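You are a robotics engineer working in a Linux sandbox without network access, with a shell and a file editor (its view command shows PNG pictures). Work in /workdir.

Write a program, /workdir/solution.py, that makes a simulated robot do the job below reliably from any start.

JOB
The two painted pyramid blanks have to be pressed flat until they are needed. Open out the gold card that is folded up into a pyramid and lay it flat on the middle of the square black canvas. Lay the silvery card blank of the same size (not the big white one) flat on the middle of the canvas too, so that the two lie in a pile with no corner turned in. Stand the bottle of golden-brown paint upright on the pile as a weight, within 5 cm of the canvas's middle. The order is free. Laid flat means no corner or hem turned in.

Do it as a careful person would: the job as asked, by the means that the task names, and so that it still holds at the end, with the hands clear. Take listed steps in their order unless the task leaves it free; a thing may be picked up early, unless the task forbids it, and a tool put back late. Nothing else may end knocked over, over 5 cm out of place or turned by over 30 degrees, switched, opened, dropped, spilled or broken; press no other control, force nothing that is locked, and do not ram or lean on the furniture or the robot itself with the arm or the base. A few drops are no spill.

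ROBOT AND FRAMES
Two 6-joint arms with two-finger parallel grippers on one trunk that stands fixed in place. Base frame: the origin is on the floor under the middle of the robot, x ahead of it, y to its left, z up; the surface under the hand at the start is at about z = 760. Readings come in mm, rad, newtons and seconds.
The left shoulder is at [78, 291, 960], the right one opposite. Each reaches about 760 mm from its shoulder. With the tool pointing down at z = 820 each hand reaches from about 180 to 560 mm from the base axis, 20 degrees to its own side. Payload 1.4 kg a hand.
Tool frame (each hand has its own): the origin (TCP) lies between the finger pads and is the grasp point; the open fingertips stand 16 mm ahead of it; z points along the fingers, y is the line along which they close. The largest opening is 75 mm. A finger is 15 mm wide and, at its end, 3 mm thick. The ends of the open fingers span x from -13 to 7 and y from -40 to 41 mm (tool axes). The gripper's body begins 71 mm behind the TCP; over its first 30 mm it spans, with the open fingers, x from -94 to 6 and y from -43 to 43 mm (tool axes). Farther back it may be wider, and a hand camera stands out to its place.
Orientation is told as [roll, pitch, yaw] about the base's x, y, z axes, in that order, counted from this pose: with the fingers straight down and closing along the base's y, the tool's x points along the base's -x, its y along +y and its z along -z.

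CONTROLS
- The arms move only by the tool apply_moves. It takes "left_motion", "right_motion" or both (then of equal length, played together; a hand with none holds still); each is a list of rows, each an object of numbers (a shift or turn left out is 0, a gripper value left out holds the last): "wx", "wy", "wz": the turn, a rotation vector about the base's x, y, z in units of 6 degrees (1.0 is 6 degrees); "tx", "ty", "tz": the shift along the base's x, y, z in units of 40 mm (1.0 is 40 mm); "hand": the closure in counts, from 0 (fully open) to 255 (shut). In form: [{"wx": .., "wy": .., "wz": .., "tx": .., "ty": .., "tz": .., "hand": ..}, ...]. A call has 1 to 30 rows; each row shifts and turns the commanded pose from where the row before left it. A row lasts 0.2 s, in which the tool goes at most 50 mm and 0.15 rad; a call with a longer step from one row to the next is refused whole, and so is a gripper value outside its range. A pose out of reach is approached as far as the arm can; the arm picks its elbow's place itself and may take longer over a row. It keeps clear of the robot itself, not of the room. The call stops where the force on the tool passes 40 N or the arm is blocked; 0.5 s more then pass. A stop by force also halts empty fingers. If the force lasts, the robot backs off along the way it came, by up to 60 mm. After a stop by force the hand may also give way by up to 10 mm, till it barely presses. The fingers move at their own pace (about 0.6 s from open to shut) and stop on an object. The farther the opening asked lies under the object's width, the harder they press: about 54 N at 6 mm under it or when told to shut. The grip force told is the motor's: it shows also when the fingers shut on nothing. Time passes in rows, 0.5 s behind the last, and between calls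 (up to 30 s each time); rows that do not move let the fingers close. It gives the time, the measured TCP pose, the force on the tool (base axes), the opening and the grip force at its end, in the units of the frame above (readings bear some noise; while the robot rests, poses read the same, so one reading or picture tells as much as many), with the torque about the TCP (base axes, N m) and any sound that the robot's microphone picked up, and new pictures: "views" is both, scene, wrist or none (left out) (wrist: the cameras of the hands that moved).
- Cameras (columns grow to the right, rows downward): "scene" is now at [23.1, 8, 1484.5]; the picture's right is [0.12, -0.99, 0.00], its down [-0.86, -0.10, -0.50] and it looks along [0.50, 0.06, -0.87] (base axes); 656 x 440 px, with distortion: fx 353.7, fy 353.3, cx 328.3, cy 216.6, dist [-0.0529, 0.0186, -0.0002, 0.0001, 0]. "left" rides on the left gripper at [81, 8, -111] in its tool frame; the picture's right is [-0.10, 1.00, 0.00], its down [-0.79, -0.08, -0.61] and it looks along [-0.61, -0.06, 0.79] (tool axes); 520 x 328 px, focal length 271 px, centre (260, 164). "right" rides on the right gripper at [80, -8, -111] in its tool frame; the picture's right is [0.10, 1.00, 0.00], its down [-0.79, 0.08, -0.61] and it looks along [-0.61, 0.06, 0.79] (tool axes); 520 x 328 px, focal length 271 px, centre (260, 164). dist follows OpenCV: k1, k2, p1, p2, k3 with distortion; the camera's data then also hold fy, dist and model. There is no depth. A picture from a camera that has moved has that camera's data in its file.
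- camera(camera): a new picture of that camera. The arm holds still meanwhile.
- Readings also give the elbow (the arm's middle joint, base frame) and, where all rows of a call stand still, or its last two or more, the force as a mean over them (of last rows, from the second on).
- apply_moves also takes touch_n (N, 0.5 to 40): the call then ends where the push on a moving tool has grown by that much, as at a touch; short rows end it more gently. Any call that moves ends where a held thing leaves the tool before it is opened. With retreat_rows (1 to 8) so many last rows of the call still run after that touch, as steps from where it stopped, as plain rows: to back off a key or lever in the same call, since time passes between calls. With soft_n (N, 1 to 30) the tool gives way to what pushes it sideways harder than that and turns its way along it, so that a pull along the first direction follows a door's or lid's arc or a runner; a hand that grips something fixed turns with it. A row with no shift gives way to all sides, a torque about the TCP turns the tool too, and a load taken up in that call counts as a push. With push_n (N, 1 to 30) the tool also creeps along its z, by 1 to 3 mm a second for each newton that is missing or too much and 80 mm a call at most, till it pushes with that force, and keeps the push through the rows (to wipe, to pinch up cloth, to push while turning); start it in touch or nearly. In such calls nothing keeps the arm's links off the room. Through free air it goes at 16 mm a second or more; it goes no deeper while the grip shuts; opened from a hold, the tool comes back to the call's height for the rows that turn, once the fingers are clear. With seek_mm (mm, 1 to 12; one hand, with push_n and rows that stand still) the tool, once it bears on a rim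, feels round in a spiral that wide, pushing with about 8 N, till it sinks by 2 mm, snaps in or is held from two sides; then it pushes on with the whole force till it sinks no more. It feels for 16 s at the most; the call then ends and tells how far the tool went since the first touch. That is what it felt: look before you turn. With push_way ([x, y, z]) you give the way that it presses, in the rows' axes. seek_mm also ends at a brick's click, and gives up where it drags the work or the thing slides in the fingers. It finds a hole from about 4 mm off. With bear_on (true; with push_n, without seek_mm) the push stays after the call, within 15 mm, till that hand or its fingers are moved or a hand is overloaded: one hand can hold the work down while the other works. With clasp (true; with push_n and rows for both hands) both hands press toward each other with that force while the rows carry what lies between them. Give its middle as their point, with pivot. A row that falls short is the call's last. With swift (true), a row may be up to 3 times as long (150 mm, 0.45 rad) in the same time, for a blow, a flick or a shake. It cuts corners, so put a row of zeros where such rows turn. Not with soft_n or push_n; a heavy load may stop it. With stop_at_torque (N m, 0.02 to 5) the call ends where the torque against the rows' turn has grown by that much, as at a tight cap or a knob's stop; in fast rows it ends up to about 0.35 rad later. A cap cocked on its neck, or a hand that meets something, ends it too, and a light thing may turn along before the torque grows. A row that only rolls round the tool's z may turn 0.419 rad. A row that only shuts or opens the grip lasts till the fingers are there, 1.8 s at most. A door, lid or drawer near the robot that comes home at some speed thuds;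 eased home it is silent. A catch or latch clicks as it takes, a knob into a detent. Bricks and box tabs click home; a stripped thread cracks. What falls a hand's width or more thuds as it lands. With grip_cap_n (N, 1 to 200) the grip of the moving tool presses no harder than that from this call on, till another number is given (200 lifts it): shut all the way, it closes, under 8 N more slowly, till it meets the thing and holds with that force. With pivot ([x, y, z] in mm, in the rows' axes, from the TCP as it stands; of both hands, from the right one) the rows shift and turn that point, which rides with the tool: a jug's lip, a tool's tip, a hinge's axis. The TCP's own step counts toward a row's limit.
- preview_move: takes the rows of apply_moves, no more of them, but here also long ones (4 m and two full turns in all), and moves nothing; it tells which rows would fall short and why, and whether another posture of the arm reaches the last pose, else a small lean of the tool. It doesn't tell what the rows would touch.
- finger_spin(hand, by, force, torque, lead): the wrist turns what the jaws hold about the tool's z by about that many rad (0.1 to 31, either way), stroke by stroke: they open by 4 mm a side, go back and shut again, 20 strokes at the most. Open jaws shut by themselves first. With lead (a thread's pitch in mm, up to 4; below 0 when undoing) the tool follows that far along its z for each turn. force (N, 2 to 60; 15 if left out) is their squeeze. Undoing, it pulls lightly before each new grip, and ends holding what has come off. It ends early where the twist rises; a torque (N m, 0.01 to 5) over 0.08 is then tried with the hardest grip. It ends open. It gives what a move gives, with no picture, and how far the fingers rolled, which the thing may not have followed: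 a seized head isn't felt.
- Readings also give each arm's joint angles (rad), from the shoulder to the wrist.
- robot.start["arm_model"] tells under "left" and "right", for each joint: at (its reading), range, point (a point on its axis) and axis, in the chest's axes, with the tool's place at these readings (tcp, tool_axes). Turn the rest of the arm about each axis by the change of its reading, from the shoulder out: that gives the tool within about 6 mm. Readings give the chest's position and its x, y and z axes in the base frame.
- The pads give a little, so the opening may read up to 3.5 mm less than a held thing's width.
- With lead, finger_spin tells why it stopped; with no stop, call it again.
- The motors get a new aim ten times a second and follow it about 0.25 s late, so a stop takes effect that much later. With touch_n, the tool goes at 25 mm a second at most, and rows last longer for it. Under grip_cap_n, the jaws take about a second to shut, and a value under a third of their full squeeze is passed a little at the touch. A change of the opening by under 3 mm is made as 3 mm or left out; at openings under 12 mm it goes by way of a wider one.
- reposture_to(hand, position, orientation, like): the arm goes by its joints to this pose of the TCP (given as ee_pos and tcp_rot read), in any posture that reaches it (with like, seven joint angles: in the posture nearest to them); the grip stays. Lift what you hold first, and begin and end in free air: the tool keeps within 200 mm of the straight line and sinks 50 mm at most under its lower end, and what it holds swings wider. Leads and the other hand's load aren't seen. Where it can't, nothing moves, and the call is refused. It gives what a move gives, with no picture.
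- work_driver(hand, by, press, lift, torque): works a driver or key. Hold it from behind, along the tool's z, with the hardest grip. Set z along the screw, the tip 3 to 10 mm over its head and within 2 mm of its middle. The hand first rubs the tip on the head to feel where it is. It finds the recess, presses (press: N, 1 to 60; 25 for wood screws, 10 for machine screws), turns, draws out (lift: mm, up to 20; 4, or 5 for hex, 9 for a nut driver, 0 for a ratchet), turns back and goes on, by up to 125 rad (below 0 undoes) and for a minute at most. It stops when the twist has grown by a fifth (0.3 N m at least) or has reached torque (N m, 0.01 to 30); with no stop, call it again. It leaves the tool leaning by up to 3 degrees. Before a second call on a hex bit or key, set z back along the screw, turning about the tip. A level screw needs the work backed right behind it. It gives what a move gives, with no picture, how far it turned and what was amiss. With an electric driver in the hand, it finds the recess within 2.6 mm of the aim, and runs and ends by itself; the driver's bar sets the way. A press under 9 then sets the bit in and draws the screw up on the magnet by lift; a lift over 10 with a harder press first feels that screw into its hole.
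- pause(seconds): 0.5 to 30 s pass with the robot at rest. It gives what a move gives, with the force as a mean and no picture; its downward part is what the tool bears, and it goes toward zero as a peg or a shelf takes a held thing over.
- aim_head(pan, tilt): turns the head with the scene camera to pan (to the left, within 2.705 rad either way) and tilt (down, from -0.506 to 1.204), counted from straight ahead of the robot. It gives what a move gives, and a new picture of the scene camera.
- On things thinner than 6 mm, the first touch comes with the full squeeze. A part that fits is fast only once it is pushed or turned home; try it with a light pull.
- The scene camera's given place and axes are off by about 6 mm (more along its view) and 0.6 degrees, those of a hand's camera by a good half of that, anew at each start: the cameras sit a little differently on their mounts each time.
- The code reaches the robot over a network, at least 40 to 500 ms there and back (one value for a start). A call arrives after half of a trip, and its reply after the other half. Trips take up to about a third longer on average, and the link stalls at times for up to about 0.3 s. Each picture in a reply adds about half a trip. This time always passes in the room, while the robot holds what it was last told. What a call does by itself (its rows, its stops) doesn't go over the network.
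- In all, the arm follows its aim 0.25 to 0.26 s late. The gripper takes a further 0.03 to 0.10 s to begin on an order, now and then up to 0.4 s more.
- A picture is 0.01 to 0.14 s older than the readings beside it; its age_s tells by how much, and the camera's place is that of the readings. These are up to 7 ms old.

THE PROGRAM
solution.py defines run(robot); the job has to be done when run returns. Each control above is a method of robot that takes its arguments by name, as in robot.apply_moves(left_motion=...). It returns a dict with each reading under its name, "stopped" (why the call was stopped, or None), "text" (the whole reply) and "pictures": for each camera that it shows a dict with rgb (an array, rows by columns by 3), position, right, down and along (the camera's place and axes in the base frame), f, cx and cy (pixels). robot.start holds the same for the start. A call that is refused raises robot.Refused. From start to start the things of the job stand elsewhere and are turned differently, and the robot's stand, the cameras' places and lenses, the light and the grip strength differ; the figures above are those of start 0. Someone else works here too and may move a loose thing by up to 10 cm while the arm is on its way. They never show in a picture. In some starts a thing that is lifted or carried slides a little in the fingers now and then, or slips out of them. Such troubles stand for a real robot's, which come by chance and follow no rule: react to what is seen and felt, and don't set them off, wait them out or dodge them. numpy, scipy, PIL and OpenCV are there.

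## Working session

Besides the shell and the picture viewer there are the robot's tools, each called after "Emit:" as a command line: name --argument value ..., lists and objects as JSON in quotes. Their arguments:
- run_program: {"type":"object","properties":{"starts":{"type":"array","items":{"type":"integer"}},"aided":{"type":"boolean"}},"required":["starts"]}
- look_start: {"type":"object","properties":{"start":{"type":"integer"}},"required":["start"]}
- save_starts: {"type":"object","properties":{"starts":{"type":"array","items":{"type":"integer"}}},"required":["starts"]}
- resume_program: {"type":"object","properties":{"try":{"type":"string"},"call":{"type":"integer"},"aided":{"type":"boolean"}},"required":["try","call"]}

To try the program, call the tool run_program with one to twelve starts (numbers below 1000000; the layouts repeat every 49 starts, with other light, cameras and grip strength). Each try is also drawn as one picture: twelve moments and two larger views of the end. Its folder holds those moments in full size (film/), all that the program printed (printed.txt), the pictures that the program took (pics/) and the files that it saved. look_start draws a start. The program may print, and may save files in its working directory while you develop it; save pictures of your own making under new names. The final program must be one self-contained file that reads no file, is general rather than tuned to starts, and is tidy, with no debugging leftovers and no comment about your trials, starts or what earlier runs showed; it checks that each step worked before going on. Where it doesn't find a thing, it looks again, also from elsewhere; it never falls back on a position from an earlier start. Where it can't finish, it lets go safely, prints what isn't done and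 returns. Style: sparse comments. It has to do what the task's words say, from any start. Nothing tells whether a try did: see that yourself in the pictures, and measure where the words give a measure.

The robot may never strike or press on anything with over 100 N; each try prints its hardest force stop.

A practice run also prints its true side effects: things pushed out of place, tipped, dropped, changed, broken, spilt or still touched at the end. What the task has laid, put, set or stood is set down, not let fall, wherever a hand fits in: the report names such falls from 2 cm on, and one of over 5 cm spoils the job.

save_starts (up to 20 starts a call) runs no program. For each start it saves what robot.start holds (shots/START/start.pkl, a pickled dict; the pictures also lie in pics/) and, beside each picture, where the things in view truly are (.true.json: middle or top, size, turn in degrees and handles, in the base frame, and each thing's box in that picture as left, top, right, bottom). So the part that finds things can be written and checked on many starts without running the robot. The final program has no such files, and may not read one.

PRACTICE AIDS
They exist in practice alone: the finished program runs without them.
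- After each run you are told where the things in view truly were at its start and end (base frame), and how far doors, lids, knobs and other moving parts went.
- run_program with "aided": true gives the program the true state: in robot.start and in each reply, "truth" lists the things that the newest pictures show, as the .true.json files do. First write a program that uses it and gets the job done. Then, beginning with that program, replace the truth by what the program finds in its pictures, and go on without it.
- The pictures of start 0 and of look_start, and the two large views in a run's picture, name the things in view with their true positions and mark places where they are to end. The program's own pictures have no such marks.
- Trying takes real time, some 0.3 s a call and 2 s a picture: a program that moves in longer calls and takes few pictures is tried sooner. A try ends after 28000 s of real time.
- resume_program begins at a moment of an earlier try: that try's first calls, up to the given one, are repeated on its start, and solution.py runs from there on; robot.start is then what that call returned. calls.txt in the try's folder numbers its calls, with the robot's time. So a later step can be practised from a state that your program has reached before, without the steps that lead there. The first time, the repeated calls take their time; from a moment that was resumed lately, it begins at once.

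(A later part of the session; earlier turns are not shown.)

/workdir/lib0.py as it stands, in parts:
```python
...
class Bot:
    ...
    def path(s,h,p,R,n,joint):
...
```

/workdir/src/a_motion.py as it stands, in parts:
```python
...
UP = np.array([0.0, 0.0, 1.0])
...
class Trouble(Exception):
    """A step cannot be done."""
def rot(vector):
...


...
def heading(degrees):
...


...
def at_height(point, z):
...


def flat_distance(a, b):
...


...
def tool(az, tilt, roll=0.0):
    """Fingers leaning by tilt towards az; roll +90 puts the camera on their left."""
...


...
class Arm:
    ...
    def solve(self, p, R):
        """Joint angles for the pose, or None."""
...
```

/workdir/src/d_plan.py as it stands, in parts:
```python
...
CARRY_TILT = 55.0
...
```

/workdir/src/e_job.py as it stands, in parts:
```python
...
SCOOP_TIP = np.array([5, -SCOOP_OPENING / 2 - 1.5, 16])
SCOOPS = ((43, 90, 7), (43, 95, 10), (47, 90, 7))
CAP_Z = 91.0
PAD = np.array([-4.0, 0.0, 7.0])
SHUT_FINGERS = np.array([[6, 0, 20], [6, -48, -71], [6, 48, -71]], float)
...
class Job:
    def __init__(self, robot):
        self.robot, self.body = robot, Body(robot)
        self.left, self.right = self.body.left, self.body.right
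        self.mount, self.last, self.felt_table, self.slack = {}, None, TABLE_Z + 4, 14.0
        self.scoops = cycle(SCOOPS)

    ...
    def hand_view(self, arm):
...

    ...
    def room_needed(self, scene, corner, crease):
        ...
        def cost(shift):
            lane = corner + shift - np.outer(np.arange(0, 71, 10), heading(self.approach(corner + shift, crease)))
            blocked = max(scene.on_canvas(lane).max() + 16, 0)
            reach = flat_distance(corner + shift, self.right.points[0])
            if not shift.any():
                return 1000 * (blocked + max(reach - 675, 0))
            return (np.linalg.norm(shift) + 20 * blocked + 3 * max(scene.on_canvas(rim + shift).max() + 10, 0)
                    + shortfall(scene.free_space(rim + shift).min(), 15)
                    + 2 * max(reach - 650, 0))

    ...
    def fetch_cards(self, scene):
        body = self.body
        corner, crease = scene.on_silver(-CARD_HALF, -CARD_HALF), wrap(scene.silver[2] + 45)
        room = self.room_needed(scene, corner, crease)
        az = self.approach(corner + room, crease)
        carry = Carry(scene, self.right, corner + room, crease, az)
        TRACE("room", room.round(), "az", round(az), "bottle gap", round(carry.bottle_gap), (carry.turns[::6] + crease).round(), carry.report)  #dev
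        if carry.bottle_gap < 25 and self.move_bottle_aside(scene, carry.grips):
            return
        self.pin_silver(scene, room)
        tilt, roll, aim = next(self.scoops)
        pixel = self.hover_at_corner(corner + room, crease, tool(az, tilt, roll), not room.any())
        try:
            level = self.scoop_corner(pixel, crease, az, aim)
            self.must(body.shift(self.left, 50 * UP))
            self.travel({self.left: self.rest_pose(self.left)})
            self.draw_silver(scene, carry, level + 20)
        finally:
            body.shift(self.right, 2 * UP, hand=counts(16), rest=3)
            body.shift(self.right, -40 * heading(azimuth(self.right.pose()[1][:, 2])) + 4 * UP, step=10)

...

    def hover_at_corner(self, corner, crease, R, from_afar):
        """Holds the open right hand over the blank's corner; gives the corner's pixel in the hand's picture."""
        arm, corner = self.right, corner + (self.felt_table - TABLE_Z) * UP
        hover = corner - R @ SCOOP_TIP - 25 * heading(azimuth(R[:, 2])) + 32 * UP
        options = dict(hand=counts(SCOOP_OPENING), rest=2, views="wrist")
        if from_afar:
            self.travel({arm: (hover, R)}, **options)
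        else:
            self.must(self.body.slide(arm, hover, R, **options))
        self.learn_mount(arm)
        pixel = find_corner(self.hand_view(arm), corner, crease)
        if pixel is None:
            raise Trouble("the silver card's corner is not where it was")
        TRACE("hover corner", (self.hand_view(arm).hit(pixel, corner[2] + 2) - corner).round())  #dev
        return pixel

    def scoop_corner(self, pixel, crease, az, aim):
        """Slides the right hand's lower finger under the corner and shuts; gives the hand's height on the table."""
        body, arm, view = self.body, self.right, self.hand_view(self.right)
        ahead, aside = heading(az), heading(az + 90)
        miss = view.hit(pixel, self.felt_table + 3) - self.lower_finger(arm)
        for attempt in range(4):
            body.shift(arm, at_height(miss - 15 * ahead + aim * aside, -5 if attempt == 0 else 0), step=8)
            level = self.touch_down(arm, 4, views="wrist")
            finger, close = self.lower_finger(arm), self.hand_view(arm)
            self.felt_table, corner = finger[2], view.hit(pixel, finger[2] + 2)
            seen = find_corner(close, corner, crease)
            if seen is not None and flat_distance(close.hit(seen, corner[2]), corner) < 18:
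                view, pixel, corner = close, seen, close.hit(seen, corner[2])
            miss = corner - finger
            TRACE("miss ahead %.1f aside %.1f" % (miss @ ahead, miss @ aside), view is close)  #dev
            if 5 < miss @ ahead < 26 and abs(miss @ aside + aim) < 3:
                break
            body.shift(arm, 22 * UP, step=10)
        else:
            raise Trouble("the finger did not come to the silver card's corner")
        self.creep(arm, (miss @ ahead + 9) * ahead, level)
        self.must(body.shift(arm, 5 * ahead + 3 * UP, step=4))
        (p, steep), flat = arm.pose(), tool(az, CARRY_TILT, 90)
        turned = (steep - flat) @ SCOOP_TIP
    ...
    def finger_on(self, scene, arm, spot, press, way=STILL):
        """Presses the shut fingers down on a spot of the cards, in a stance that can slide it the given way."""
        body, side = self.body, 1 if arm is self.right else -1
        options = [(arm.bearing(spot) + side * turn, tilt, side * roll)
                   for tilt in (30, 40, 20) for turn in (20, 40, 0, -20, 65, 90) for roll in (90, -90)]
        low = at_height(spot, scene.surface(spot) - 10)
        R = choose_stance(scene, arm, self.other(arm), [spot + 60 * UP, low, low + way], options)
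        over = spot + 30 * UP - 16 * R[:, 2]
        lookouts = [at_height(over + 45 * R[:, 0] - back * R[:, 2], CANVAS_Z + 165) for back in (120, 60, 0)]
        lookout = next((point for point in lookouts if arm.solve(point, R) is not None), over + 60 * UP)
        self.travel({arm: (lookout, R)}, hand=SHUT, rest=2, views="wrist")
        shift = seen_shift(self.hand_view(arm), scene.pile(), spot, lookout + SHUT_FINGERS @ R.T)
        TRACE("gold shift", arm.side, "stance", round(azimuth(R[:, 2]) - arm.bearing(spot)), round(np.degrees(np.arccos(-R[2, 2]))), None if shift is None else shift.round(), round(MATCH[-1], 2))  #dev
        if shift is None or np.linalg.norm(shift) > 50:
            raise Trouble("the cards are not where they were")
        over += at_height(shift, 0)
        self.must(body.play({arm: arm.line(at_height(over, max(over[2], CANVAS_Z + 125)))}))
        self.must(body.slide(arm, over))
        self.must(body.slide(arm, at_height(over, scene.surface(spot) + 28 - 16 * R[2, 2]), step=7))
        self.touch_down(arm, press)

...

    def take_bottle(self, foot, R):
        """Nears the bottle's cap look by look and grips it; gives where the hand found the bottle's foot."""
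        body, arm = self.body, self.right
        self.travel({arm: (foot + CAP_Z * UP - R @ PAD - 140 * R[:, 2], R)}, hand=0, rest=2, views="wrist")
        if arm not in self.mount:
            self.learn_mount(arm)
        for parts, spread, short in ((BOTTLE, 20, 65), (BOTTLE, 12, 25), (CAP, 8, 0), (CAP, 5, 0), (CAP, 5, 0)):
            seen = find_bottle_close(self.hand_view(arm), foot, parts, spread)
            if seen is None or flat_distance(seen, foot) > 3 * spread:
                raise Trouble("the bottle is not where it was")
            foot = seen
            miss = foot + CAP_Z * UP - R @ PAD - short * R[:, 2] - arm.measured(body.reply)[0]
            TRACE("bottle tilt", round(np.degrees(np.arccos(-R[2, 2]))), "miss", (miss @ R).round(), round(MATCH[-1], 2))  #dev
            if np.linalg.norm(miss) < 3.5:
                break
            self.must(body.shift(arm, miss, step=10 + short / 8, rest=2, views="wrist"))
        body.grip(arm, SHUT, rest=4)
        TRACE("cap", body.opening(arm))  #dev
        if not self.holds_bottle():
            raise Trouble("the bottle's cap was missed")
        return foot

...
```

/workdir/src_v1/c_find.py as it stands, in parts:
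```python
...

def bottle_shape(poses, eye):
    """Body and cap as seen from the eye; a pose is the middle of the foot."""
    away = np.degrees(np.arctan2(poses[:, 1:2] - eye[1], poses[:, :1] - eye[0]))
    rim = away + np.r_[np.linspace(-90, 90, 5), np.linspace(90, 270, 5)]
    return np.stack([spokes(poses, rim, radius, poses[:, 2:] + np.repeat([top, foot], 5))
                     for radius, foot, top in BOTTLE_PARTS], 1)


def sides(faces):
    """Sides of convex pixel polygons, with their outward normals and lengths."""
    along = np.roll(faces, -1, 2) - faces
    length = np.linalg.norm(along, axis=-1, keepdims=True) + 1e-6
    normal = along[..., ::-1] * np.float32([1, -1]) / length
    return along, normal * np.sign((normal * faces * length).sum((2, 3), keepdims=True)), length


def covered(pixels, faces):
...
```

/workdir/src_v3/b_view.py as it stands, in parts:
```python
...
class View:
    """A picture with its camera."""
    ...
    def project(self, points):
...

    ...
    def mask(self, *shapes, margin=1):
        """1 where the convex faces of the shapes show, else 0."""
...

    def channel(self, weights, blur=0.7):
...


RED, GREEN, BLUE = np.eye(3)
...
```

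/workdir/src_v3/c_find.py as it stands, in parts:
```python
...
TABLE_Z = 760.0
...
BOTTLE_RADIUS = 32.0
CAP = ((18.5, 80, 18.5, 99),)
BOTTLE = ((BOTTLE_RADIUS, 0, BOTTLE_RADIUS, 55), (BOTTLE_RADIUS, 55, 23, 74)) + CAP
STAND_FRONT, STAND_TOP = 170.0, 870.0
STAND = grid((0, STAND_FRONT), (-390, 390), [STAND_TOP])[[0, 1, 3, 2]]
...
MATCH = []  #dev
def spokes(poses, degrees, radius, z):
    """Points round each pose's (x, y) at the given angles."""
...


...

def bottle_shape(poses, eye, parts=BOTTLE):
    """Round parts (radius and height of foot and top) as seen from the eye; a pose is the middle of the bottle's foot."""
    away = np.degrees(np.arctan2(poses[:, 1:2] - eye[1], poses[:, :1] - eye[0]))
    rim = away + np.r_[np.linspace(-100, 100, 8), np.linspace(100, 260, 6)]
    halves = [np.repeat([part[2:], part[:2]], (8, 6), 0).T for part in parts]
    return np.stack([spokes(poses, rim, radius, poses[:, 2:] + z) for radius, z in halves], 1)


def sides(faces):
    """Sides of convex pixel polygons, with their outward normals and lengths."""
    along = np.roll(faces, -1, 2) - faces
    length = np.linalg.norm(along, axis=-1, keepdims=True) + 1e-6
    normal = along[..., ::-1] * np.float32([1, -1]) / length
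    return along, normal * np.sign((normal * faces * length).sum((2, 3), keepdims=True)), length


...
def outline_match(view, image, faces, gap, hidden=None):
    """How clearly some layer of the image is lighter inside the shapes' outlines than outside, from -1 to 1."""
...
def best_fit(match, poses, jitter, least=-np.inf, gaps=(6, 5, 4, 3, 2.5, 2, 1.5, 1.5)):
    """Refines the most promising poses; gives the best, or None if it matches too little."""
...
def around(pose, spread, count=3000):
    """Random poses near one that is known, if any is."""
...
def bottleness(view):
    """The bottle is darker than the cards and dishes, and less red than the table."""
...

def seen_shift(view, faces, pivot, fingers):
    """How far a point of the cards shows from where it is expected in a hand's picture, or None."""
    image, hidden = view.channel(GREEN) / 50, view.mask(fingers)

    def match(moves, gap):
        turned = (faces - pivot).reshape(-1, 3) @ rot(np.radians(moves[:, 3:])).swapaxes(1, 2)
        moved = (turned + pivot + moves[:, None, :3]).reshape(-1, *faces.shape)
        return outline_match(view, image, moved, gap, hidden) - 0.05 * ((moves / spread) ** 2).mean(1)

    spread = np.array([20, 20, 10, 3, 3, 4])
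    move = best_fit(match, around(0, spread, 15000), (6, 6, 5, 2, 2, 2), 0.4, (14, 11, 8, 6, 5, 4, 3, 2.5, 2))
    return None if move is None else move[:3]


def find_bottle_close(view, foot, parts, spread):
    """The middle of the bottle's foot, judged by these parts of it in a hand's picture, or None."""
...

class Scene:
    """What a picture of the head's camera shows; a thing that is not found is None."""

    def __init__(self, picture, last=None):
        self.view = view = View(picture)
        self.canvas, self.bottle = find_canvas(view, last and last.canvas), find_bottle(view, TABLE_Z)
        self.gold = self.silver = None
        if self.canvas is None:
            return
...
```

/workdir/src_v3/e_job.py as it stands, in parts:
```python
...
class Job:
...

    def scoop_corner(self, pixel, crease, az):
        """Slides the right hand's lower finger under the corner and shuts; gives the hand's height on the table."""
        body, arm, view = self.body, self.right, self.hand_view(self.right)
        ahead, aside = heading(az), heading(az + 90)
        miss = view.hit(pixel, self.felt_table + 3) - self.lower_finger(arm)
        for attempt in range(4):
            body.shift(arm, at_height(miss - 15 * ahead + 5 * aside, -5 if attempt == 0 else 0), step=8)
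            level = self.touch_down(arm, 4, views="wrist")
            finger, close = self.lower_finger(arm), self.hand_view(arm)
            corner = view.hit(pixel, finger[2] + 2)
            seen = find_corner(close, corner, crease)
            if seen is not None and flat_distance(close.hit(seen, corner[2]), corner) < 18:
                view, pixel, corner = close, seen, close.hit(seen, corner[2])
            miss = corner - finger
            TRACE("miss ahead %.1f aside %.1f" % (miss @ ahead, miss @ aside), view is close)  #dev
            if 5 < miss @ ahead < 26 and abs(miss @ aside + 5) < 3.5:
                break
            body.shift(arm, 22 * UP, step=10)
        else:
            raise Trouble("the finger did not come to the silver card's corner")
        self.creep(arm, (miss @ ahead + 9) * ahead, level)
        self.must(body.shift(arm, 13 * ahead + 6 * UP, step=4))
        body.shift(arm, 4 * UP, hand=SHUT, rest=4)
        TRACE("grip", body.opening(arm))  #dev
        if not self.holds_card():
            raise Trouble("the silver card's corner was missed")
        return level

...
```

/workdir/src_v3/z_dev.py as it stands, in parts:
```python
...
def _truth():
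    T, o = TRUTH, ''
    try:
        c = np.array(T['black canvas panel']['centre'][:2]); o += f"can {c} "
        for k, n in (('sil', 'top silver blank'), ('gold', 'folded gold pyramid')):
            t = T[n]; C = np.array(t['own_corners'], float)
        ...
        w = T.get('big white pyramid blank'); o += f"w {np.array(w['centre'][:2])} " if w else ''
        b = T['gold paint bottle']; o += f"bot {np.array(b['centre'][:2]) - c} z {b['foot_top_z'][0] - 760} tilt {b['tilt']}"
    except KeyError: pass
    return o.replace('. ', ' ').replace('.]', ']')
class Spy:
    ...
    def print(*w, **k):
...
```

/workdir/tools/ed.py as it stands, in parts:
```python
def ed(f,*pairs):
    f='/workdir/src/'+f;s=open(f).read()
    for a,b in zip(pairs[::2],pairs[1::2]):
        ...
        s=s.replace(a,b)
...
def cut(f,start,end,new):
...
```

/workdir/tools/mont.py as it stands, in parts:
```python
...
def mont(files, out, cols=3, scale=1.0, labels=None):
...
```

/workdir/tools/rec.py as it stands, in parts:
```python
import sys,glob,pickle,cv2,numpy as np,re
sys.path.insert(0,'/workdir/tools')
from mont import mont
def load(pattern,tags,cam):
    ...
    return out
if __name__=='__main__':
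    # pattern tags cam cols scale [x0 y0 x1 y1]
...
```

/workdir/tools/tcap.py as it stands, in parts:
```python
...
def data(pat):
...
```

View /workdir/view/a.png

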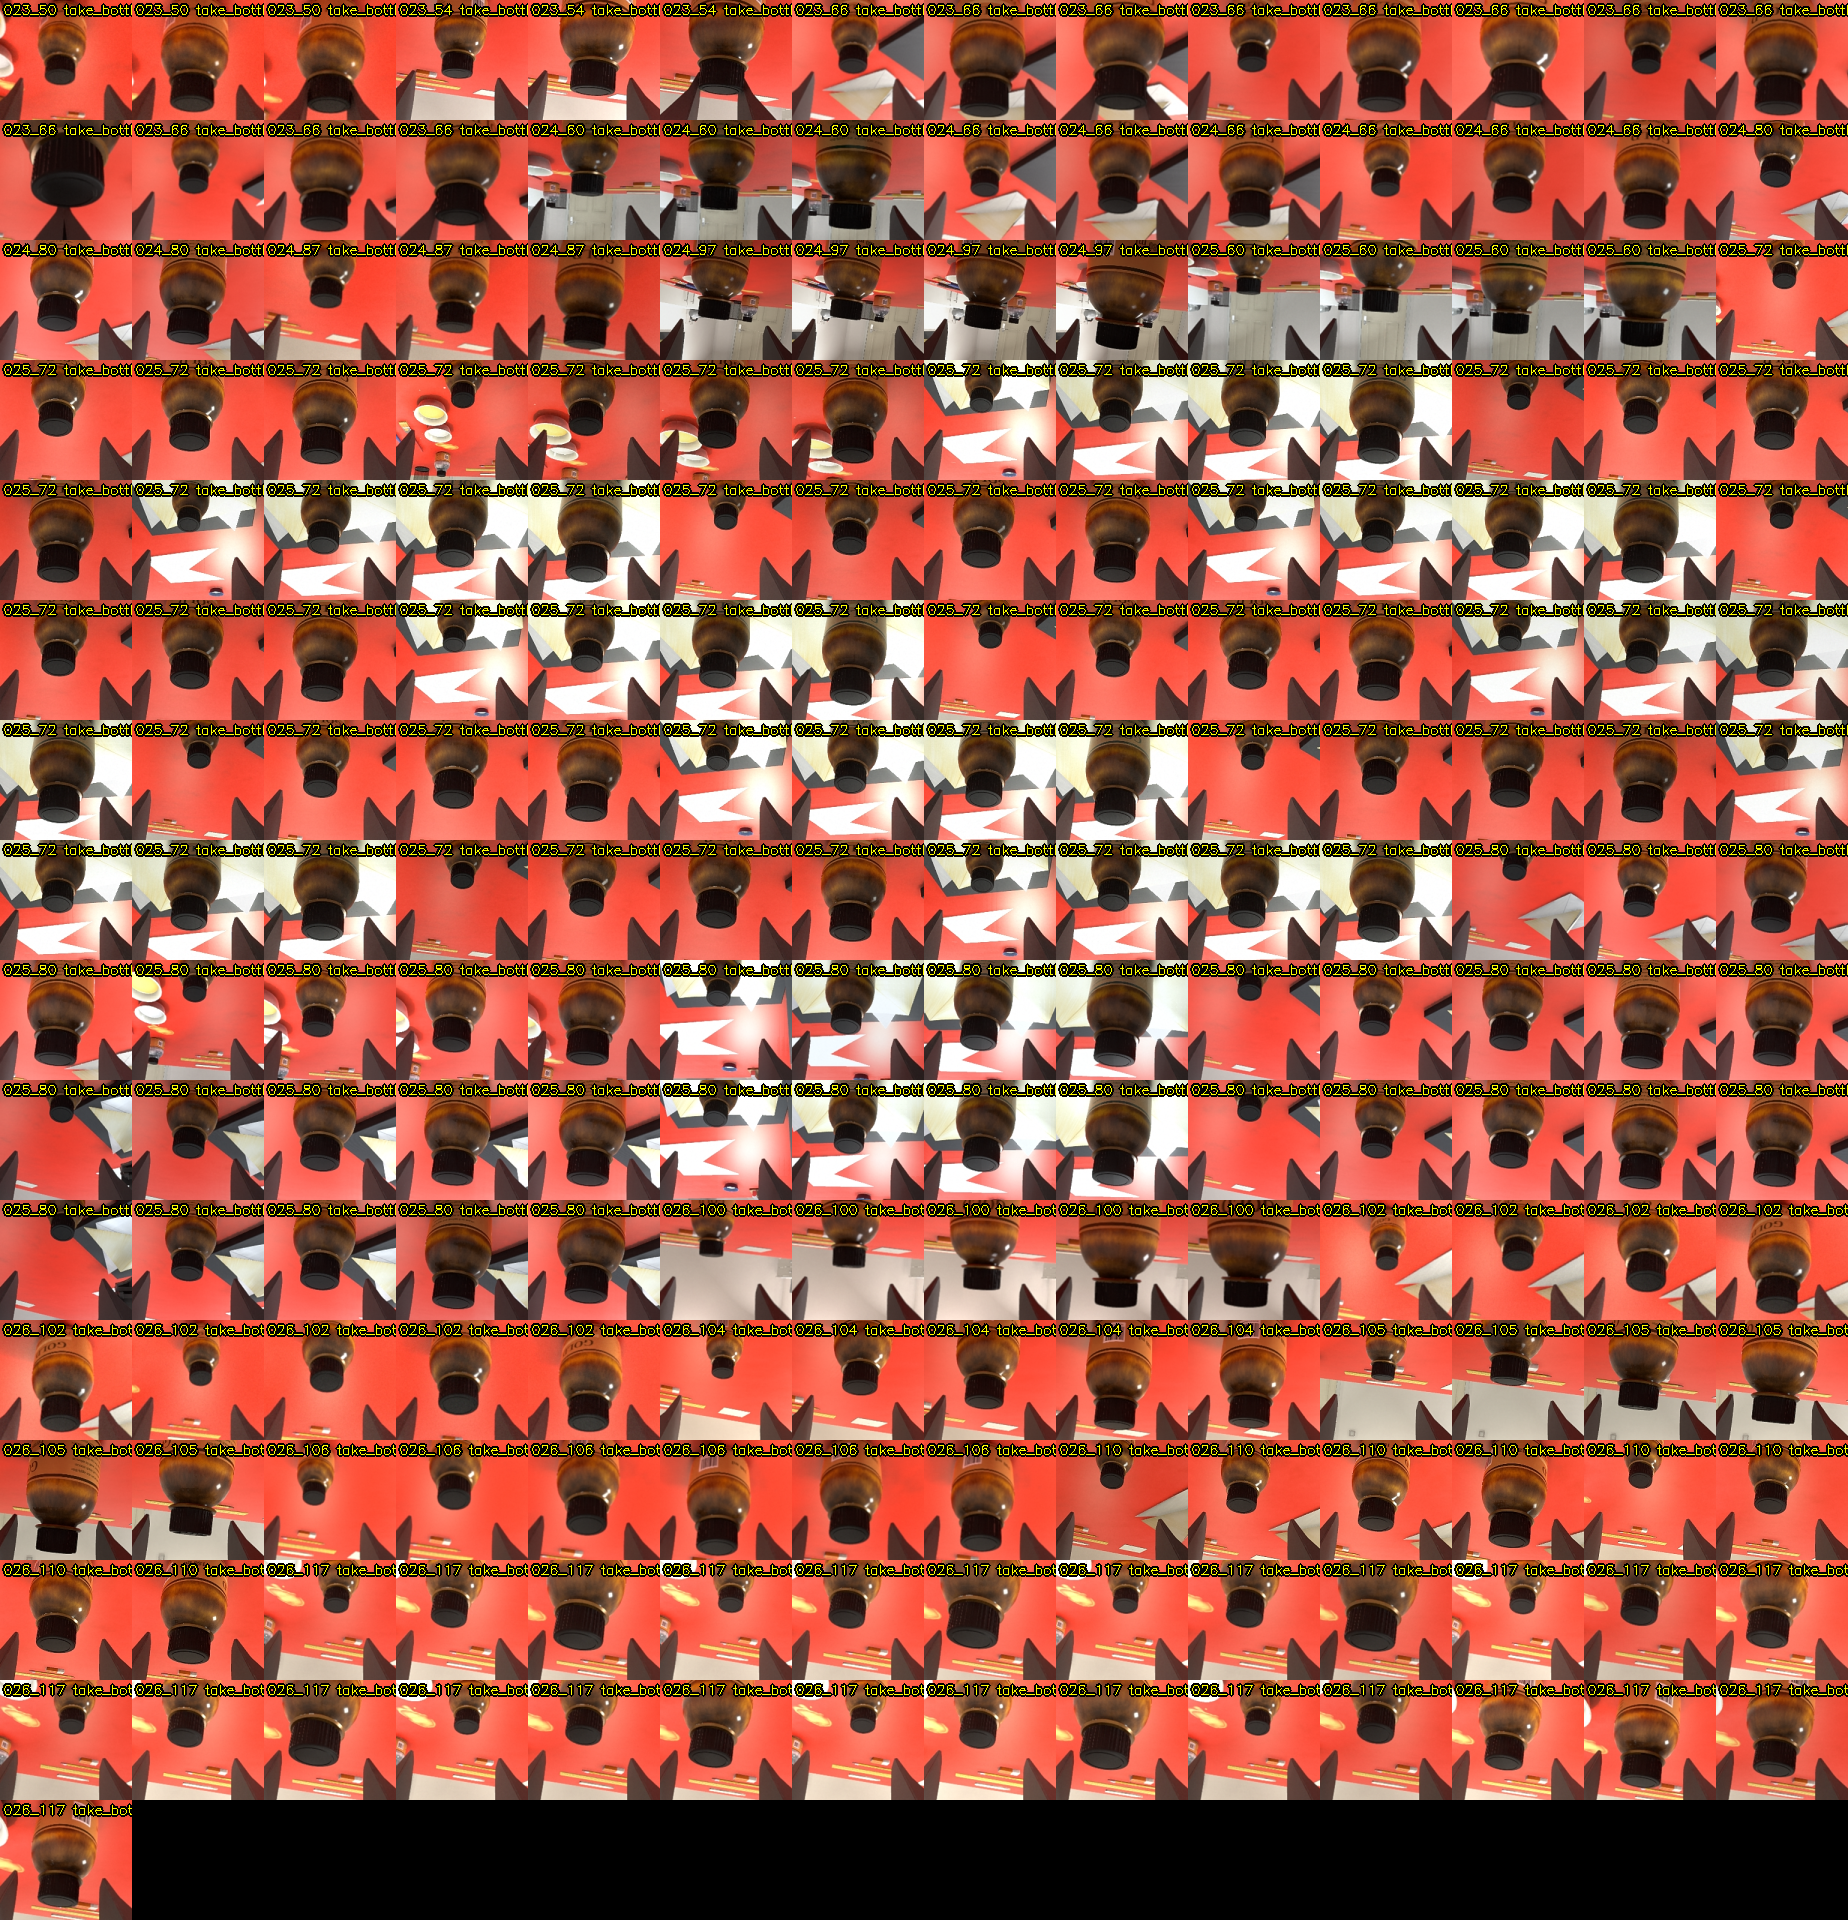

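```bash
cd /workdir && cat > /tmp/q.py <<'EOF'
import sys;sys.path.insert(0,'tools')
from tcap import *
import c_find
def bs(poses, eye, parts=BOTTLE):
    away = np.degrees(np.arctan2(poses[:, 1:2] - eye[1], poses[:, :1] - eye[0]))
    rim = away + np.r_[np.linspace(-100, 100, 11), np.linspace(100, 260, 9)]
    halves = [np.repeat([part[2:], part[:2]], (11, 9), 0).T for part in parts]
    return np.stack([spokes(poses, rim, radius, poses[:, 2:] + z) for radius, z in halves], 1)
ims=[]
for pat,i in (('026_start100',-1),('026_start105',-1),('026_start106',-1),('026_start117',2)):
    r,v,foot,rep=data(pat)[i]
    f=find_bottle_close(v,foot,CAP,12);print(f-foot,MATCH[-1])
    im=cv2.resize(np.uint8(255*(v.rgb[:,:,::-1]/255)**0.6),None,fx=4,fy=4,interpolation=cv2.INTER_CUBIC)
    for rr,z in ((18.5,99),(18.5,80),(20.5,77),(19,73),(25,68),(30,60),(32,50),(32,25)):
        P=v.project(spokes(f[None],np.arange(0,360,5),rr,f[2]+z)[0])
        cv2.polylines(im,[np.int32((4*P+1.5).round())],True,(255,255,0),1)
    u=int(4*v.project(f+80*UP)[0]);ims.append(im[:780,max(u-330,0):u+330])
mont(ims,'/workdir/view/a.png',4,0.75,['']*4)
EOF
python /tmp/q.py
```

```text
[5.2 4.4 8.9] 0.5263316
[ 3.3 -5.   6.5] 0.7406064
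[ 0.3  0.4 11.8] 0.679526
[-7.3 -5.1  6.7] 0.57498133
```

View /workdir/view/a.png

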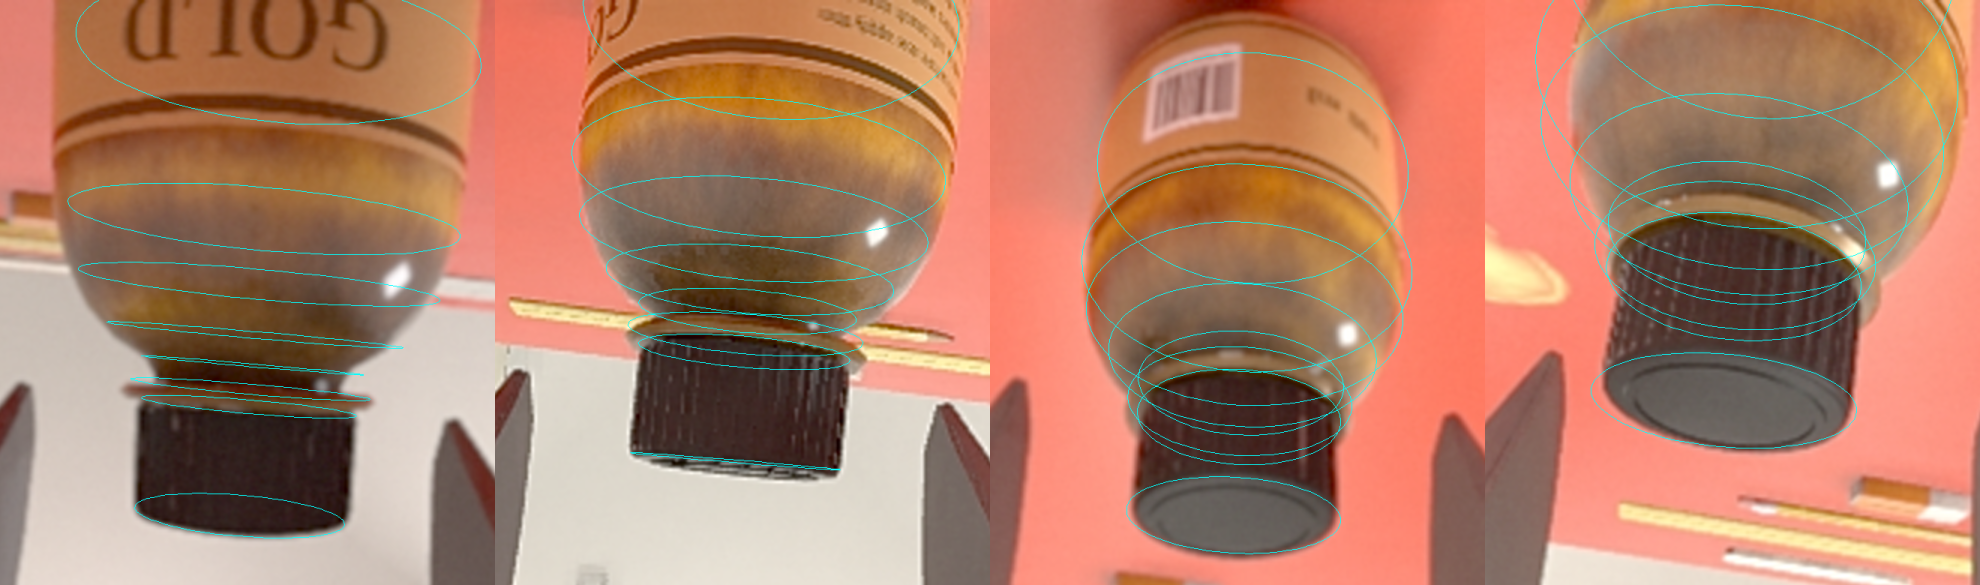

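```bash
cd /workdir && cat > /tmp/ed1.py <<'EOF'
import sys;sys.path.insert(0,'tools')
from ed import *
ed('c_find.py','''CAP = ((18.5, 80, 18.5, 99),)
BOTTLE = ((BOTTLE_RADIUS, 0, BOTTLE_RADIUS, 55), (BOTTLE_RADIUS, 55, 23, 74)) + CAP
''','''BOTTLE = ((32, 0, 32, 50), (32, 50, 29, 62), (29, 62, 19, 73), (18.5, 80, 18.5, 99))
CAP_Z = 91.0
''')
ed('e_job.py','CAP_Z = 91.0\n','')
cut('c_find.py','def bottle_shape','def sides','''def bottle_shape(poses, eye):
    """Outlines of the bottle's round parts (radius and height of foot and top) as the eye sees them."""
    way = poses - eye
    away, distance = np.degrees(np.arctan2(way[:, 1:2], way[:, :1])), np.hypot(way[:, :1], way[:, 1:2])
    faces, shares = [], np.linspace(-1, 1, 8)
    for wide, low, narrow, high in BOTTLE:
        lean = (-(way[:, 2:] + low) * (wide - narrow) / (high - low) - wide) / distance
        edge = np.degrees(np.arccos(np.clip(lean, -0.7, 0.7)))
        far, near = away + edge * shares, away + 180 - (180 - edge) * shares
        top = spokes(poses, np.where(way[:, 2:] + high < 0, far, near), narrow, poses[:, 2:] + high)
        foot = spokes(poses, np.where(way[:, 2:] + low < 0, near, far), wide, poses[:, 2:] + low)
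        faces.append(np.concatenate([top, foot[:, ::-1]], 1))
    return np.stack(faces, 1)


''')
cut('c_find.py','def seen_shift','class Scene','''def moved(faces, pivot, moves):
    """The faces under each move: a shift, and a turn in degrees about the pivot."""
    turned = (faces - pivot).reshape(-1, 3) @ rot(np.radians(moves[:, 3:])).swapaxes(1, 2)
    return (turned + pivot + moves[:, None, :3]).reshape(-1, *faces.shape)


def cards_shift(view, faces, pivot, fingers):
    """How far a point of the cards shows from where it is expected in a hand's picture, or None."""
    image, hidden, spread = view.channel(GREEN) / 50, view.mask(fingers), np.array([20, 20, 10, 3, 3, 4])

    def match(moves, gap):
        return outline_match(view, image, moved(faces, pivot, moves), gap, hidden) - 0.05 * ((moves / spread) ** 2).mean(1)

    move = best_fit(match, around(0, spread, 15000), (6, 6, 5, 2, 2, 2), 0.4, (14, 11, 8, 6, 5, 4, 3, 2.5, 2))
    return None if move is None else move[:3]


def cap_shift(view, foot, doubt):
    """How far the bottle's cap shows from where it is expected in a hand's picture, or None."""
    black, paint = -np.log(view.channel(RED) + 15) / 0.7, bottleness(view)
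    faces, spread = bottle_shape(foot[None], view.origin)[0], np.array([doubt, doubt, doubt, 3, 3, 1])

    def match(moves, gap):
        bottle = moved(faces, foot + CAP_Z * UP, moves)
        return (CAPW[0] * outline_match(view, black, bottle[:, -1:], gap) + (1 - CAPW[0]) * outline_match(view, paint, bottle, gap)
                - 0.02 * ((moves / spread) ** 2).mean(1))

    move = best_fit(match, around(0, spread, 6000), (4, 4, 4, 2, 2, 1), 0.4, (10, 7, 5, 4, 3, 2, 1.5, 1.5))
    return None if move is None else move[:3]


CAPW = [0.5]  #dev


''')
ed('e_job.py','seen_shift(','cards_shift(')
EOF
python /tmp/ed1.py; cat > tools/tcap.py <<'EOF'
import sys,time;sys.path.insert(0,'/workdir/tools');sys.path.insert(0,'/workdir/src')
from rec import load
from mont import mont
from c_find import *
np.set_printoptions(suppress=True,precision=0,linewidth=250)
def data(pat):
    return [(r,View(p),np.r_[T['gold paint bottle']['centre'][:2],T['gold paint bottle']['foot_top_z'][0]].astype(float),rep) for r,t,p,T,rep in load(pat,'take_bottle','right') if 'gold paint bottle' in T]
if __name__=='__main__':
    D=data(sys.argv[1]);rng=np.random.default_rng(0);n={};last=None
    if len(sys.argv)>2: CAPW[0]=float(sys.argv[2])
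    for r,v,foot,rep in D:
        n[r]=n.get(r,0)+1
        if n[r]>6: continue
        if r!=last: print('\n'+r[-9:],end=' ');last=r
        e=rng.normal(size=3)*[10,10,4];t=time.time()
        f=cap_shift(v,foot+e,16);print(None if f is None else str(f+e).replace('.',''),'%.2f'%MATCH[-1],end=' ')
    print(time.time()-t)
EOF
(python tools/tcap.py 026 0.5 > /tmp/a.txt & python tools/tcap.py 026 1.0 > /tmp/b.txt; wait); cat /tmp/a.txt /tmp/b.txt
```

```text
_start100 [ 8  1 11] 0.75 [ 7 -1  9] 0.77 [ 5 -0  9] 0.78 [ 4  3 10] 0.73 [5 4 9] 0.73 
_start102 [18 10 15] 0.77 [11 12 10] 0.77 [ 7 12  8] 0.76 [ 4 11  9] 0.76 [ 5 11 10] 0.75 [20  2 13] 0.76 
_start104 [8 3 5] 0.80 [4 7 3] 0.77 [1 6 3] 0.77 [3 4 2] 0.77 [2 3 3] 0.77 
_start105 [7 3 9] 0.79 [ 4 -0  7] 0.73 [ 3 -5  7] 0.75 [ 3 -5  7] 0.79 [ 4 -5  8] 0.78 [ 4 -5  7] 0.77 
_start106 [17  1 10] 0.75 [ 9 -1 10] 0.73 [ 6 -0  9] 0.74 [ 3  1 11] 0.76 [ 5  1 10] 0.73 [ 3  1 10] 0.74 
_start110 [-10   0 -10] 0.81 [ -7  -2 -10] 0.81 [-6 -3 -8] 0.78 [-4 -3 -7] 0.80 [ -9   3 -10] 0.80 [-8 -1 -8] 0.79 
_start117 [ 2  6 11] 0.75 [-2  2  7] 0.72 [-3 -4  5] 0.71 [ 3  6 10] 0.74 [-1  2  6] 0.73 [-3 -4  4] 0.68 0.5850057601928711

_start100 [16  3 10] 0.84 [ 9 -0  9] 0.88 [8 1 9] 0.92 [ 6  5 10] 0.89 [6 5 9] 0.89 
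_start102 [20 11 13] 0.84 [11 12 11] 0.83 [ 6 12  9] 0.84 [ 5 11  9] 0.83 [ 5 11 10] 0.82 [18  1 14] 0.84 
_start104 [10  4  3] 0.88 [4 7 3] 0.85 [2 7 3] 0.85 [3 4 2] 0.83 [3 3 3] 0.83 
_start105 [13  3  8] 0.87 [ 3 -0  8] 0.85 [ 4 -5  6] 0.85 [ 4 -5  7] 0.92 [ 4 -5  8] 0.91 [ 3 -5  7] 0.89 
_start106 [15  1 11] 0.84 [ 9 -1 10] 0.79 [ 5 -0  9] 0.82 [ 3  1 11] 0.81 [ 2  1 12] 0.83 [ 3  1 10] 0.83 
_start110 [ -9   0 -11] 0.89 [ -6  -2 -10] 0.88 [-5 -2 -9] 0.87 [-3 -3 -8] 0.89 [ -9   3 -10] 0.88 [-8 -1 -8] 0.86 
_start117 [ 2  6 11] 0.83 [-1  2  6] 0.82 [-4 -4  5] 0.79 [ 2  6 10] 0.83 [-3  2  7] 0.81 [-3 -4  4] 0.78 0.5802748203277588
```

```bash
cd /workdir && cat > /tmp/ed1.py <<'EOF'
import sys;sys.path.insert(0,'tools')
from ed import *
ed('c_find.py','''        return (CAPW[0] * outline_match(view, black, bottle[:, -1:], gap) + (1 - CAPW[0]) * outline_match(view, paint, bottle, gap)
                - 0.02 * ((moves / spread) ** 2).mean(1))
''','''        both = outline_match(view, black, bottle[:, -1:], gap) + outline_match(view, paint, bottle, gap)
        return both / 2 - 0.02 * ((moves / spread) ** 2).mean(1)
''','''CAPW = [0.5]  #dev


''','','(4, 4, 4, 2, 2, 1), 0.4,','(4, 4, 4, 2, 2, 1), 0.45,')
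ed('e_job.py','''        for parts, spread, short in ((BOTTLE, 20, 65), (BOTTLE, 12, 25), (CAP, 8, 0), (CAP, 5, 0), (CAP, 5, 0)):
            seen = find_bottle_close(self.hand_view(arm), foot, parts, spread)
            if seen is None or flat_distance(seen, foot) > 3 * spread:
                raise Trouble("the bottle is not where it was")
            foot = seen
''','''        for doubt, short in ((20, 65), (12, 25), (8, 0), (6, 0), (6, 0)):
            shift = cap_shift(self.hand_view(arm), foot, doubt)
            if shift is None or np.linalg.norm(shift) > 3 * doubt:
                raise Trouble("the bottle is not where it was")
            foot = foot + shift
''','''SCOOPS = ((43, 90, 7), (43, 95, 10), (47, 90, 7))''','''SCOOP_ROLLS = (90, 95, 86)''','cycle(SCOOPS)','cycle(SCOOP_ROLLS)','self.scoops =','self.scoop_rolls =',
'''        tilt, roll, aim = next(self.scoops)
        pixel = self.hover_at_corner(corner + room, crease, tool(az, tilt, roll), not room.any())
''','''        pixel = self.hover_at_corner(corner + room, crease, self.scoop_stance(corner + room, az), not room.any())
''','crease, az, aim)\n            self.must','crease, az)\n            self.must','def scoop_corner(self, pixel, crease, az, aim):','def scoop_corner(self, pixel, crease, az):',
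'+ aim * aside','+ 5.5 * aside','@ aside + aim)','@ aside + 5.5)','np.arange(0, 71, 10)','np.arange(0, 61, 10)',
'''    def hover_at_corner(''','''    def scoop_stance(self, corner, az):
        """The steeper the finger, the lower is its tip's upper edge, which has to pass under the corner."""
        roll, tip = next(self.scoop_rolls), at_height(corner + 32 * heading(az), TABLE_Z)
        stances = [tool(az, tilt, roll) for tilt in (42, 45, 48, 51, CARRY_TILT)]
        return next((R for R in stances if self.right.solve(tip - R @ SCOOP_TIP, R) is not None), stances[-1])

    def hover_at_corner(''')
EOF
python /tmp/ed1.py; python build.py; cat tools/tscene.py | head -30; cat runs/026_start100/log.txt | cut -c1-200
```

```text
import sys,time;sys.path[:0]=['/workdir/tools','/workdir/src']
from tfind import *
last=prev=None;ALL=[]
for run,tag,p,T,rep in load(sys.argv[1],sys.argv[2],'scene'):
    if run!=prev: last=None
    prev=run
    if last and abs(wrap(tsilver(T)[2]-last.silver[2]))>15:
        turn=tsilver(T)[2]-last.silver[2];last.silver[2]+=turn;last.gold[2]+=turn
    MATCH.clear();t=time.time();s=Scene(p,last)
    if not s.missing(): last=s
    e=[np.array(eval(d(a,b,per) or '[999,0,0]'),float) for a,b,per in ((s.canvas,tcanvas(T),90),(s.gold,tgold(T),360),(s.silver,tsilver(T),360),(s.bottle,tbottle(T),360))]
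    bad=max(np.abs(x[:2]-e[0][:2]).max() for x in e)>float(sys.argv[3]) or max(abs(x[2]) for x in e)>5 or min(MATCH)<0.48
    ALL.append([MATCH[0],MATCH[1],MATCH[-2],MATCH[-1]])
    if bad or abs(e[1][-1])>12: print(run[-7:],tag[:6],'c',d(s.canvas,tcanvas(T),90),'g',d(s.gold,tgold(T)),'s',d(s.silver,tsilver(T)),'b',d(s.bottle,tbottle(T)),np.round(MATCH,2))
print(len(ALL),np.min(ALL,0).round(2),np.percentile(ALL,10,axis=0).round(2))
[3] LOOK can [384. 179.  81.] sil [316, 21, 345, 0] gold [354, 35, 177, 88] bot [341, -271, 760] [0.97 0.82 0.71 0.75]
    TRUE can [381 165] sil [313  17] c292 az -15 top 7 open 1.0 gold [350  27] c346 az 178 top 91 open 0.73 w [564 486] bot [ 334 -271] z 0.0 tilt 0
bare [198. -47. -15.] -69
room [ 10. -10.   0.] az 39 bottle gap 92 [30. 17. 21. 37. 47. 65.] {'slant': 29, 'strain': 0, 'stand': 16, 'clutter': 204, 'beside': 34}
touch left tip z 760 lag -3 held 9 now 0.2
touch right tip z 784 lag -5 held 7 now -0.6
mount [1.2 3.2 1. ]
hover corner [-17.  -8.   2.]
touch right tip z 781 lag -7 held 13 now 0.2
miss ahead 28.1 aside -9.2 True
touch right tip z 781 lag -1 held 7 now 0.3
miss ahead 10.0 aside -8.6 True
touch right tip z 781 lag 0 held 6 now 0.2
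miss ahead 14.4 aside -4.7 True
creep 3/-0.1/8 3/0.2/11 3/0.1/10 3/0.4/9
grip 1.4
carried 1.4
[62] LOOK can [383. 179.  82.] sil [11, 8, 21, 0] gold [24, 43, 217, 85] bot [341, -271, 760] [0.81 0.82 0.69 0.69 0.73]
    TRUE can [381 165] sil [12  8] c11 az 20 top 53 open 1.0 gold [22 41] c45 az -143 top 102 open 0.77 w [564 486] bot [ 334 -271] z 0.0 tilt 0
[67] LOOK can [382. 179.  81.] sil [11, 11, 20, 0] gold [27, 47, 217, 86] bot [343, -271, 760] [0.89 0.81 0.7  0.7  0.8 ]
    TRUE can [381 165] sil [12  8] c10 az 21 top 19 open 1.0 gold [23 45] c48 az -143 top 102 open 0.78 w [564 486] bot [ 334 -271] z 0.0 tilt 0
gold shift left stance -20 30 [ -2. -14. -12.] 0.63
touch left tip z 775 lag -2 held 8 now 0.2
[80] LOOK can [382. 179.  80.] sil [14, 4, 21, 0] gold [-3, 28, 217, 31] bot [343, -271, 760] [0.85 0.81 0.8  0.82 0.64]
    TRUE can [381 165] sil [13  4] c9 az 21 top 21 open 1.0 gold [-7 26] c37 az -143 top 51 open 1.0 w [564 486] bot [ 334 -271] z 0.0 tilt 0
pin [-48. -37.   1.] 30
gold shift right stance 20 30 [-1. -1.  2.] 0.76
touch right tip z 782 lag -2 held 8 now 0.3
gold shift left stance -40 30 [ -1. -11. -11.] 0.58
touch left tip z 775 lag -2 held 8 now 0.2
slid [ -4. -36.   0.] [  1. -33.   1.]
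[104] LOOK can [385. 177.  81.] sil [16, 5, 13, 0] gold [-9, 2, 209, 24] bot [340, -270, 760] [0.86 0.81 0.81 0.84 0.63]
    TRUE can [381 165] sil [19  0] c6 az 14 top 21 open 1.0 gold [-8 -2] c12 az -151 top 44 open 1.0 w [564 486] bot [ 334 -271] z 0.0 tilt 0
gold shift left stance -20 30 [ -1. -14.  -9.] 0.55
touch left tip z 775 lag -2 held 8 now 0.0
bottle tilt 62 miss [-12. -10.  71.] 0.56
bottle tilt 62 miss [ 9. -1. 33.] 0.55
bottle tilt 62 miss [ 0.  2. 25.] 0.59
bottle tilt 62 miss [-2.  5.  3.] 0.53
bottle tilt 62 miss [ 2.  2. -1.] 0.53
cap 36.0
bottle over 35.0 52.1 top 798.0
touch right tip z 882 lag 1 held 7 now 0.6
[132] LOOK can [368. 194.  74.] sil [22, 0, 8, 0] gold [9, -17, 207, 0] bot [7, -19, 778] [0.81 0.88 0.9  0.8  0.83 0.63]
    TRUE can [365 180] sil [25 -4] c6 az 9 top 20 open 1.0 gold [  9 -19] c29 az -153 top 22 open 1.0 w [564 486] bot [ 10 -18] z 17.0 tilt 0
Done.
```

```bash
cd /workdir && head -22 runs/026_start105/log.txt | cut -c1-200; grep -h creep runs/02[4-6]*/log.txt | cut -c1-120; (python tools/tscene.py '026' 'survey' 7 | tail -12)
```

```text
[3] LOOK can [281.  -5.  90.] sil [362, 87, 345, 0] gold [397, 96, 177, 88] bot [428, -249, 760] [0.67 0.8  0.71 0.75]
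    TRUE can [285   1] sil [359  81] c348 az -15 top 7 open 1.0 gold [396  91] c401 az 178 top 91 open 0.73 w [514 386] bot [ 418 -251] z 0.0 tilt 0
bare [244.  19. -15.] -109
room [0. 0. 0.] az 34 bottle gap 157 [ 30.  24.  23.  63.  76. 102.] {'slant': 36, 'strain': 0, 'stand': 22, 'clutter': 71, 'beside': 21}
touch left tip z 759 lag -4 held 9 now 0.3
mount [0.4 2.3 0.4]
hover corner [1. 7. 2.]
touch right tip z 784 lag -2 held 12 now 0.4
miss ahead 6.5 aside 0.4 True
touch right tip z 784 lag -3 held 12 now 0.4
miss ahead 16.2 aside -5.7 True
  STOP call 31 stopped in row 2 (right hand): the force on the tool passed its limit at 40 N (the readings are from after the stop); the commanded pose is now the measured one 
Trouble: a move was stopped
[37] LOOK can [281.  -5.  90.] sil [362, 84, 345, 0] gold [396, 96, 177, 88] bot [427, -249, 760] [0.67 0.8  0.72 0.76]
    TRUE can [285   1] sil [362  79] c351 az -15 top 4 open 1.0 gold [396  91] c401 az 178 top 91 open 0.73 w [514 386] bot [ 418 -251] z 0.0 tilt 0
bare [244.  16. -15.] -109
room [0. 0. 0.] az 34 bottle gap 149 [ 30.  24.  23.  47.  82. 103.] {'slant': 36, 'strain': 0, 'stand': 24, 'clutter': 74, 'beside': 20}
touch left tip z 759 lag -5 held 10 now 0.7
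mount [0.1 2.2 0.2]
hover corner [ 2. 11.  2.]
touch right tip z 785 lag -3 held 6 now 0.4
miss ahead 4.5 aside 0.2 True
creep 2/0.3/9 3/0.7/7 3/0.5/7 4/0.7/9
creep 2/0.1/11 1/0.4/7 2/0.2/7 1/0.4/8 1/0.4/10
creep 1/0.2/8 1/0.5/7 1/0.5/8 1/0.3/8 0/0.6/8
creep 1/-0.3/9 1/-0.2/11 1/-0.1/7 0/-0.1/13
creep 0/0.0/9 1/0.2/9 2/0.4/9 2/0.4/9
creep 2/-0.1/8 3/-0.5/8 3/-0.3/9 4/-0.3/9
creep 2/0.3/8 1/0.6/8 0/0.5/8 0/0.4/10 -0/0.6/7
creep 1/0.2/7 1/0.3/6 1/0.5/7 0/0.6/8 0/0.5/8
creep 3/-0.1/8 3/0.2/11 3/0.1/10 3/0.4/9
creep 0/0.5/7 1/0.2/12 2/0.3/22 2/0.2/8
creep 2/-0.2/9 2/-0.4/8 2/-0.5/10 2/-0.5/9 2/-0.2/9
creep 4/0.3/10 4/0.2/20 3/0.2/9 4/0.3/9 1/0.6/5
creep 3/0.2/11 3/0.1/10 3/0.0/11 3/-0.1/10
creep 1/0.3/7 2/0.3/9 -1/1.3/5 1/0.3/8 1/0.5/8
creep 1/0.0/7 1/-0.2/9 0/0.1/8 1/0.3/9
creep 0/0.0/9 1/0.2/8 1/0.2/8 1/0.2/9 2/0.3/13
creep -0/0.0/10 1/0.1/8 1/0.1/9 1/0.2/8 1/0.2/10
creep 1/1.7/10 2/-0.1/9 1/-0.2/14 2/-0.2/16 1/-0.1/13
creep 0/0.0/12 0/0.0/12 -0/-0.1/8 -0/0.2/9
creep 1/1.1/6 1/-0.1/9 1/-0.2/8 1/-3.6/10 9/-23.2/1
creep -0/0.0/8 -0/0.2/7 0/0.3/11 1/0.3/10 -0/0.7/7
tart117 survey c [13,-4,-1] g [22,0,-3,2] s [17,-2,0,0] b [22,-8,0] [0.97 0.85 0.74 0.75]
tart117 survey c [14,-3,-1] g [16,-3,0,1] s [11,-4,0,0] b [23,-8,0] [0.86 0.85 0.66 0.66 0.75]
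tart117 survey c [13,-3,0] g [15,-2,0,0] s [11,-5,-1,0] b [23,-8,0] [0.85 0.85 0.83 0.85 0.61]
tart117 survey c [13,-4,-1] g [15,-2,0,1] s [13,-6,0,0] b [23,-8,0] [0.86 0.85 0.83 0.85 0.61]
tart117 survey c [14,-4,-1] g [15,-2,0,1] s [12,-6,-1,0] b [23,-8,0] [0.85 0.85 0.82 0.85 0.61]
tart117 survey c [14,-4,-1] g [15,-3,0,0] s [11,-4,-1,0] b [23,-8,0] [0.85 0.85 0.82 0.85 0.61]
tart117 survey c [13,-4,-1] g [15,-3,-1,0] s [11,-5,-1,0] b [24,-8,0] [0.86 0.85 0.82 0.85 0.6 ]
tart117 survey c [13,-4,0] g [15,-3,-1,1] s [13,-5,-1,0] b [22,-8,0] [0.86 0.85 0.82 0.84 0.6 ]
tart117 survey c [13,-4,0] g [15,-3,-1,1] s [11,-6,-1,0] b [23,-8,0] [0.86 0.85 0.82 0.84 0.59]
tart117 survey c [15,-4,0] g [16,-3,-1,1] s [12,-8,0,0] b [23,-8,0] [0.84 0.85 0.82 0.85 0.55]
tart117 survey c [15,-4,0] g [15,-3,0,1] s [12,-3,-1,0] b [23,-8,0] [0.82 0.85 0.83 0.85 0.58]
56 [0.57 0.73 0.45 0.49] [0.6  0.8  0.59 0.52]
```

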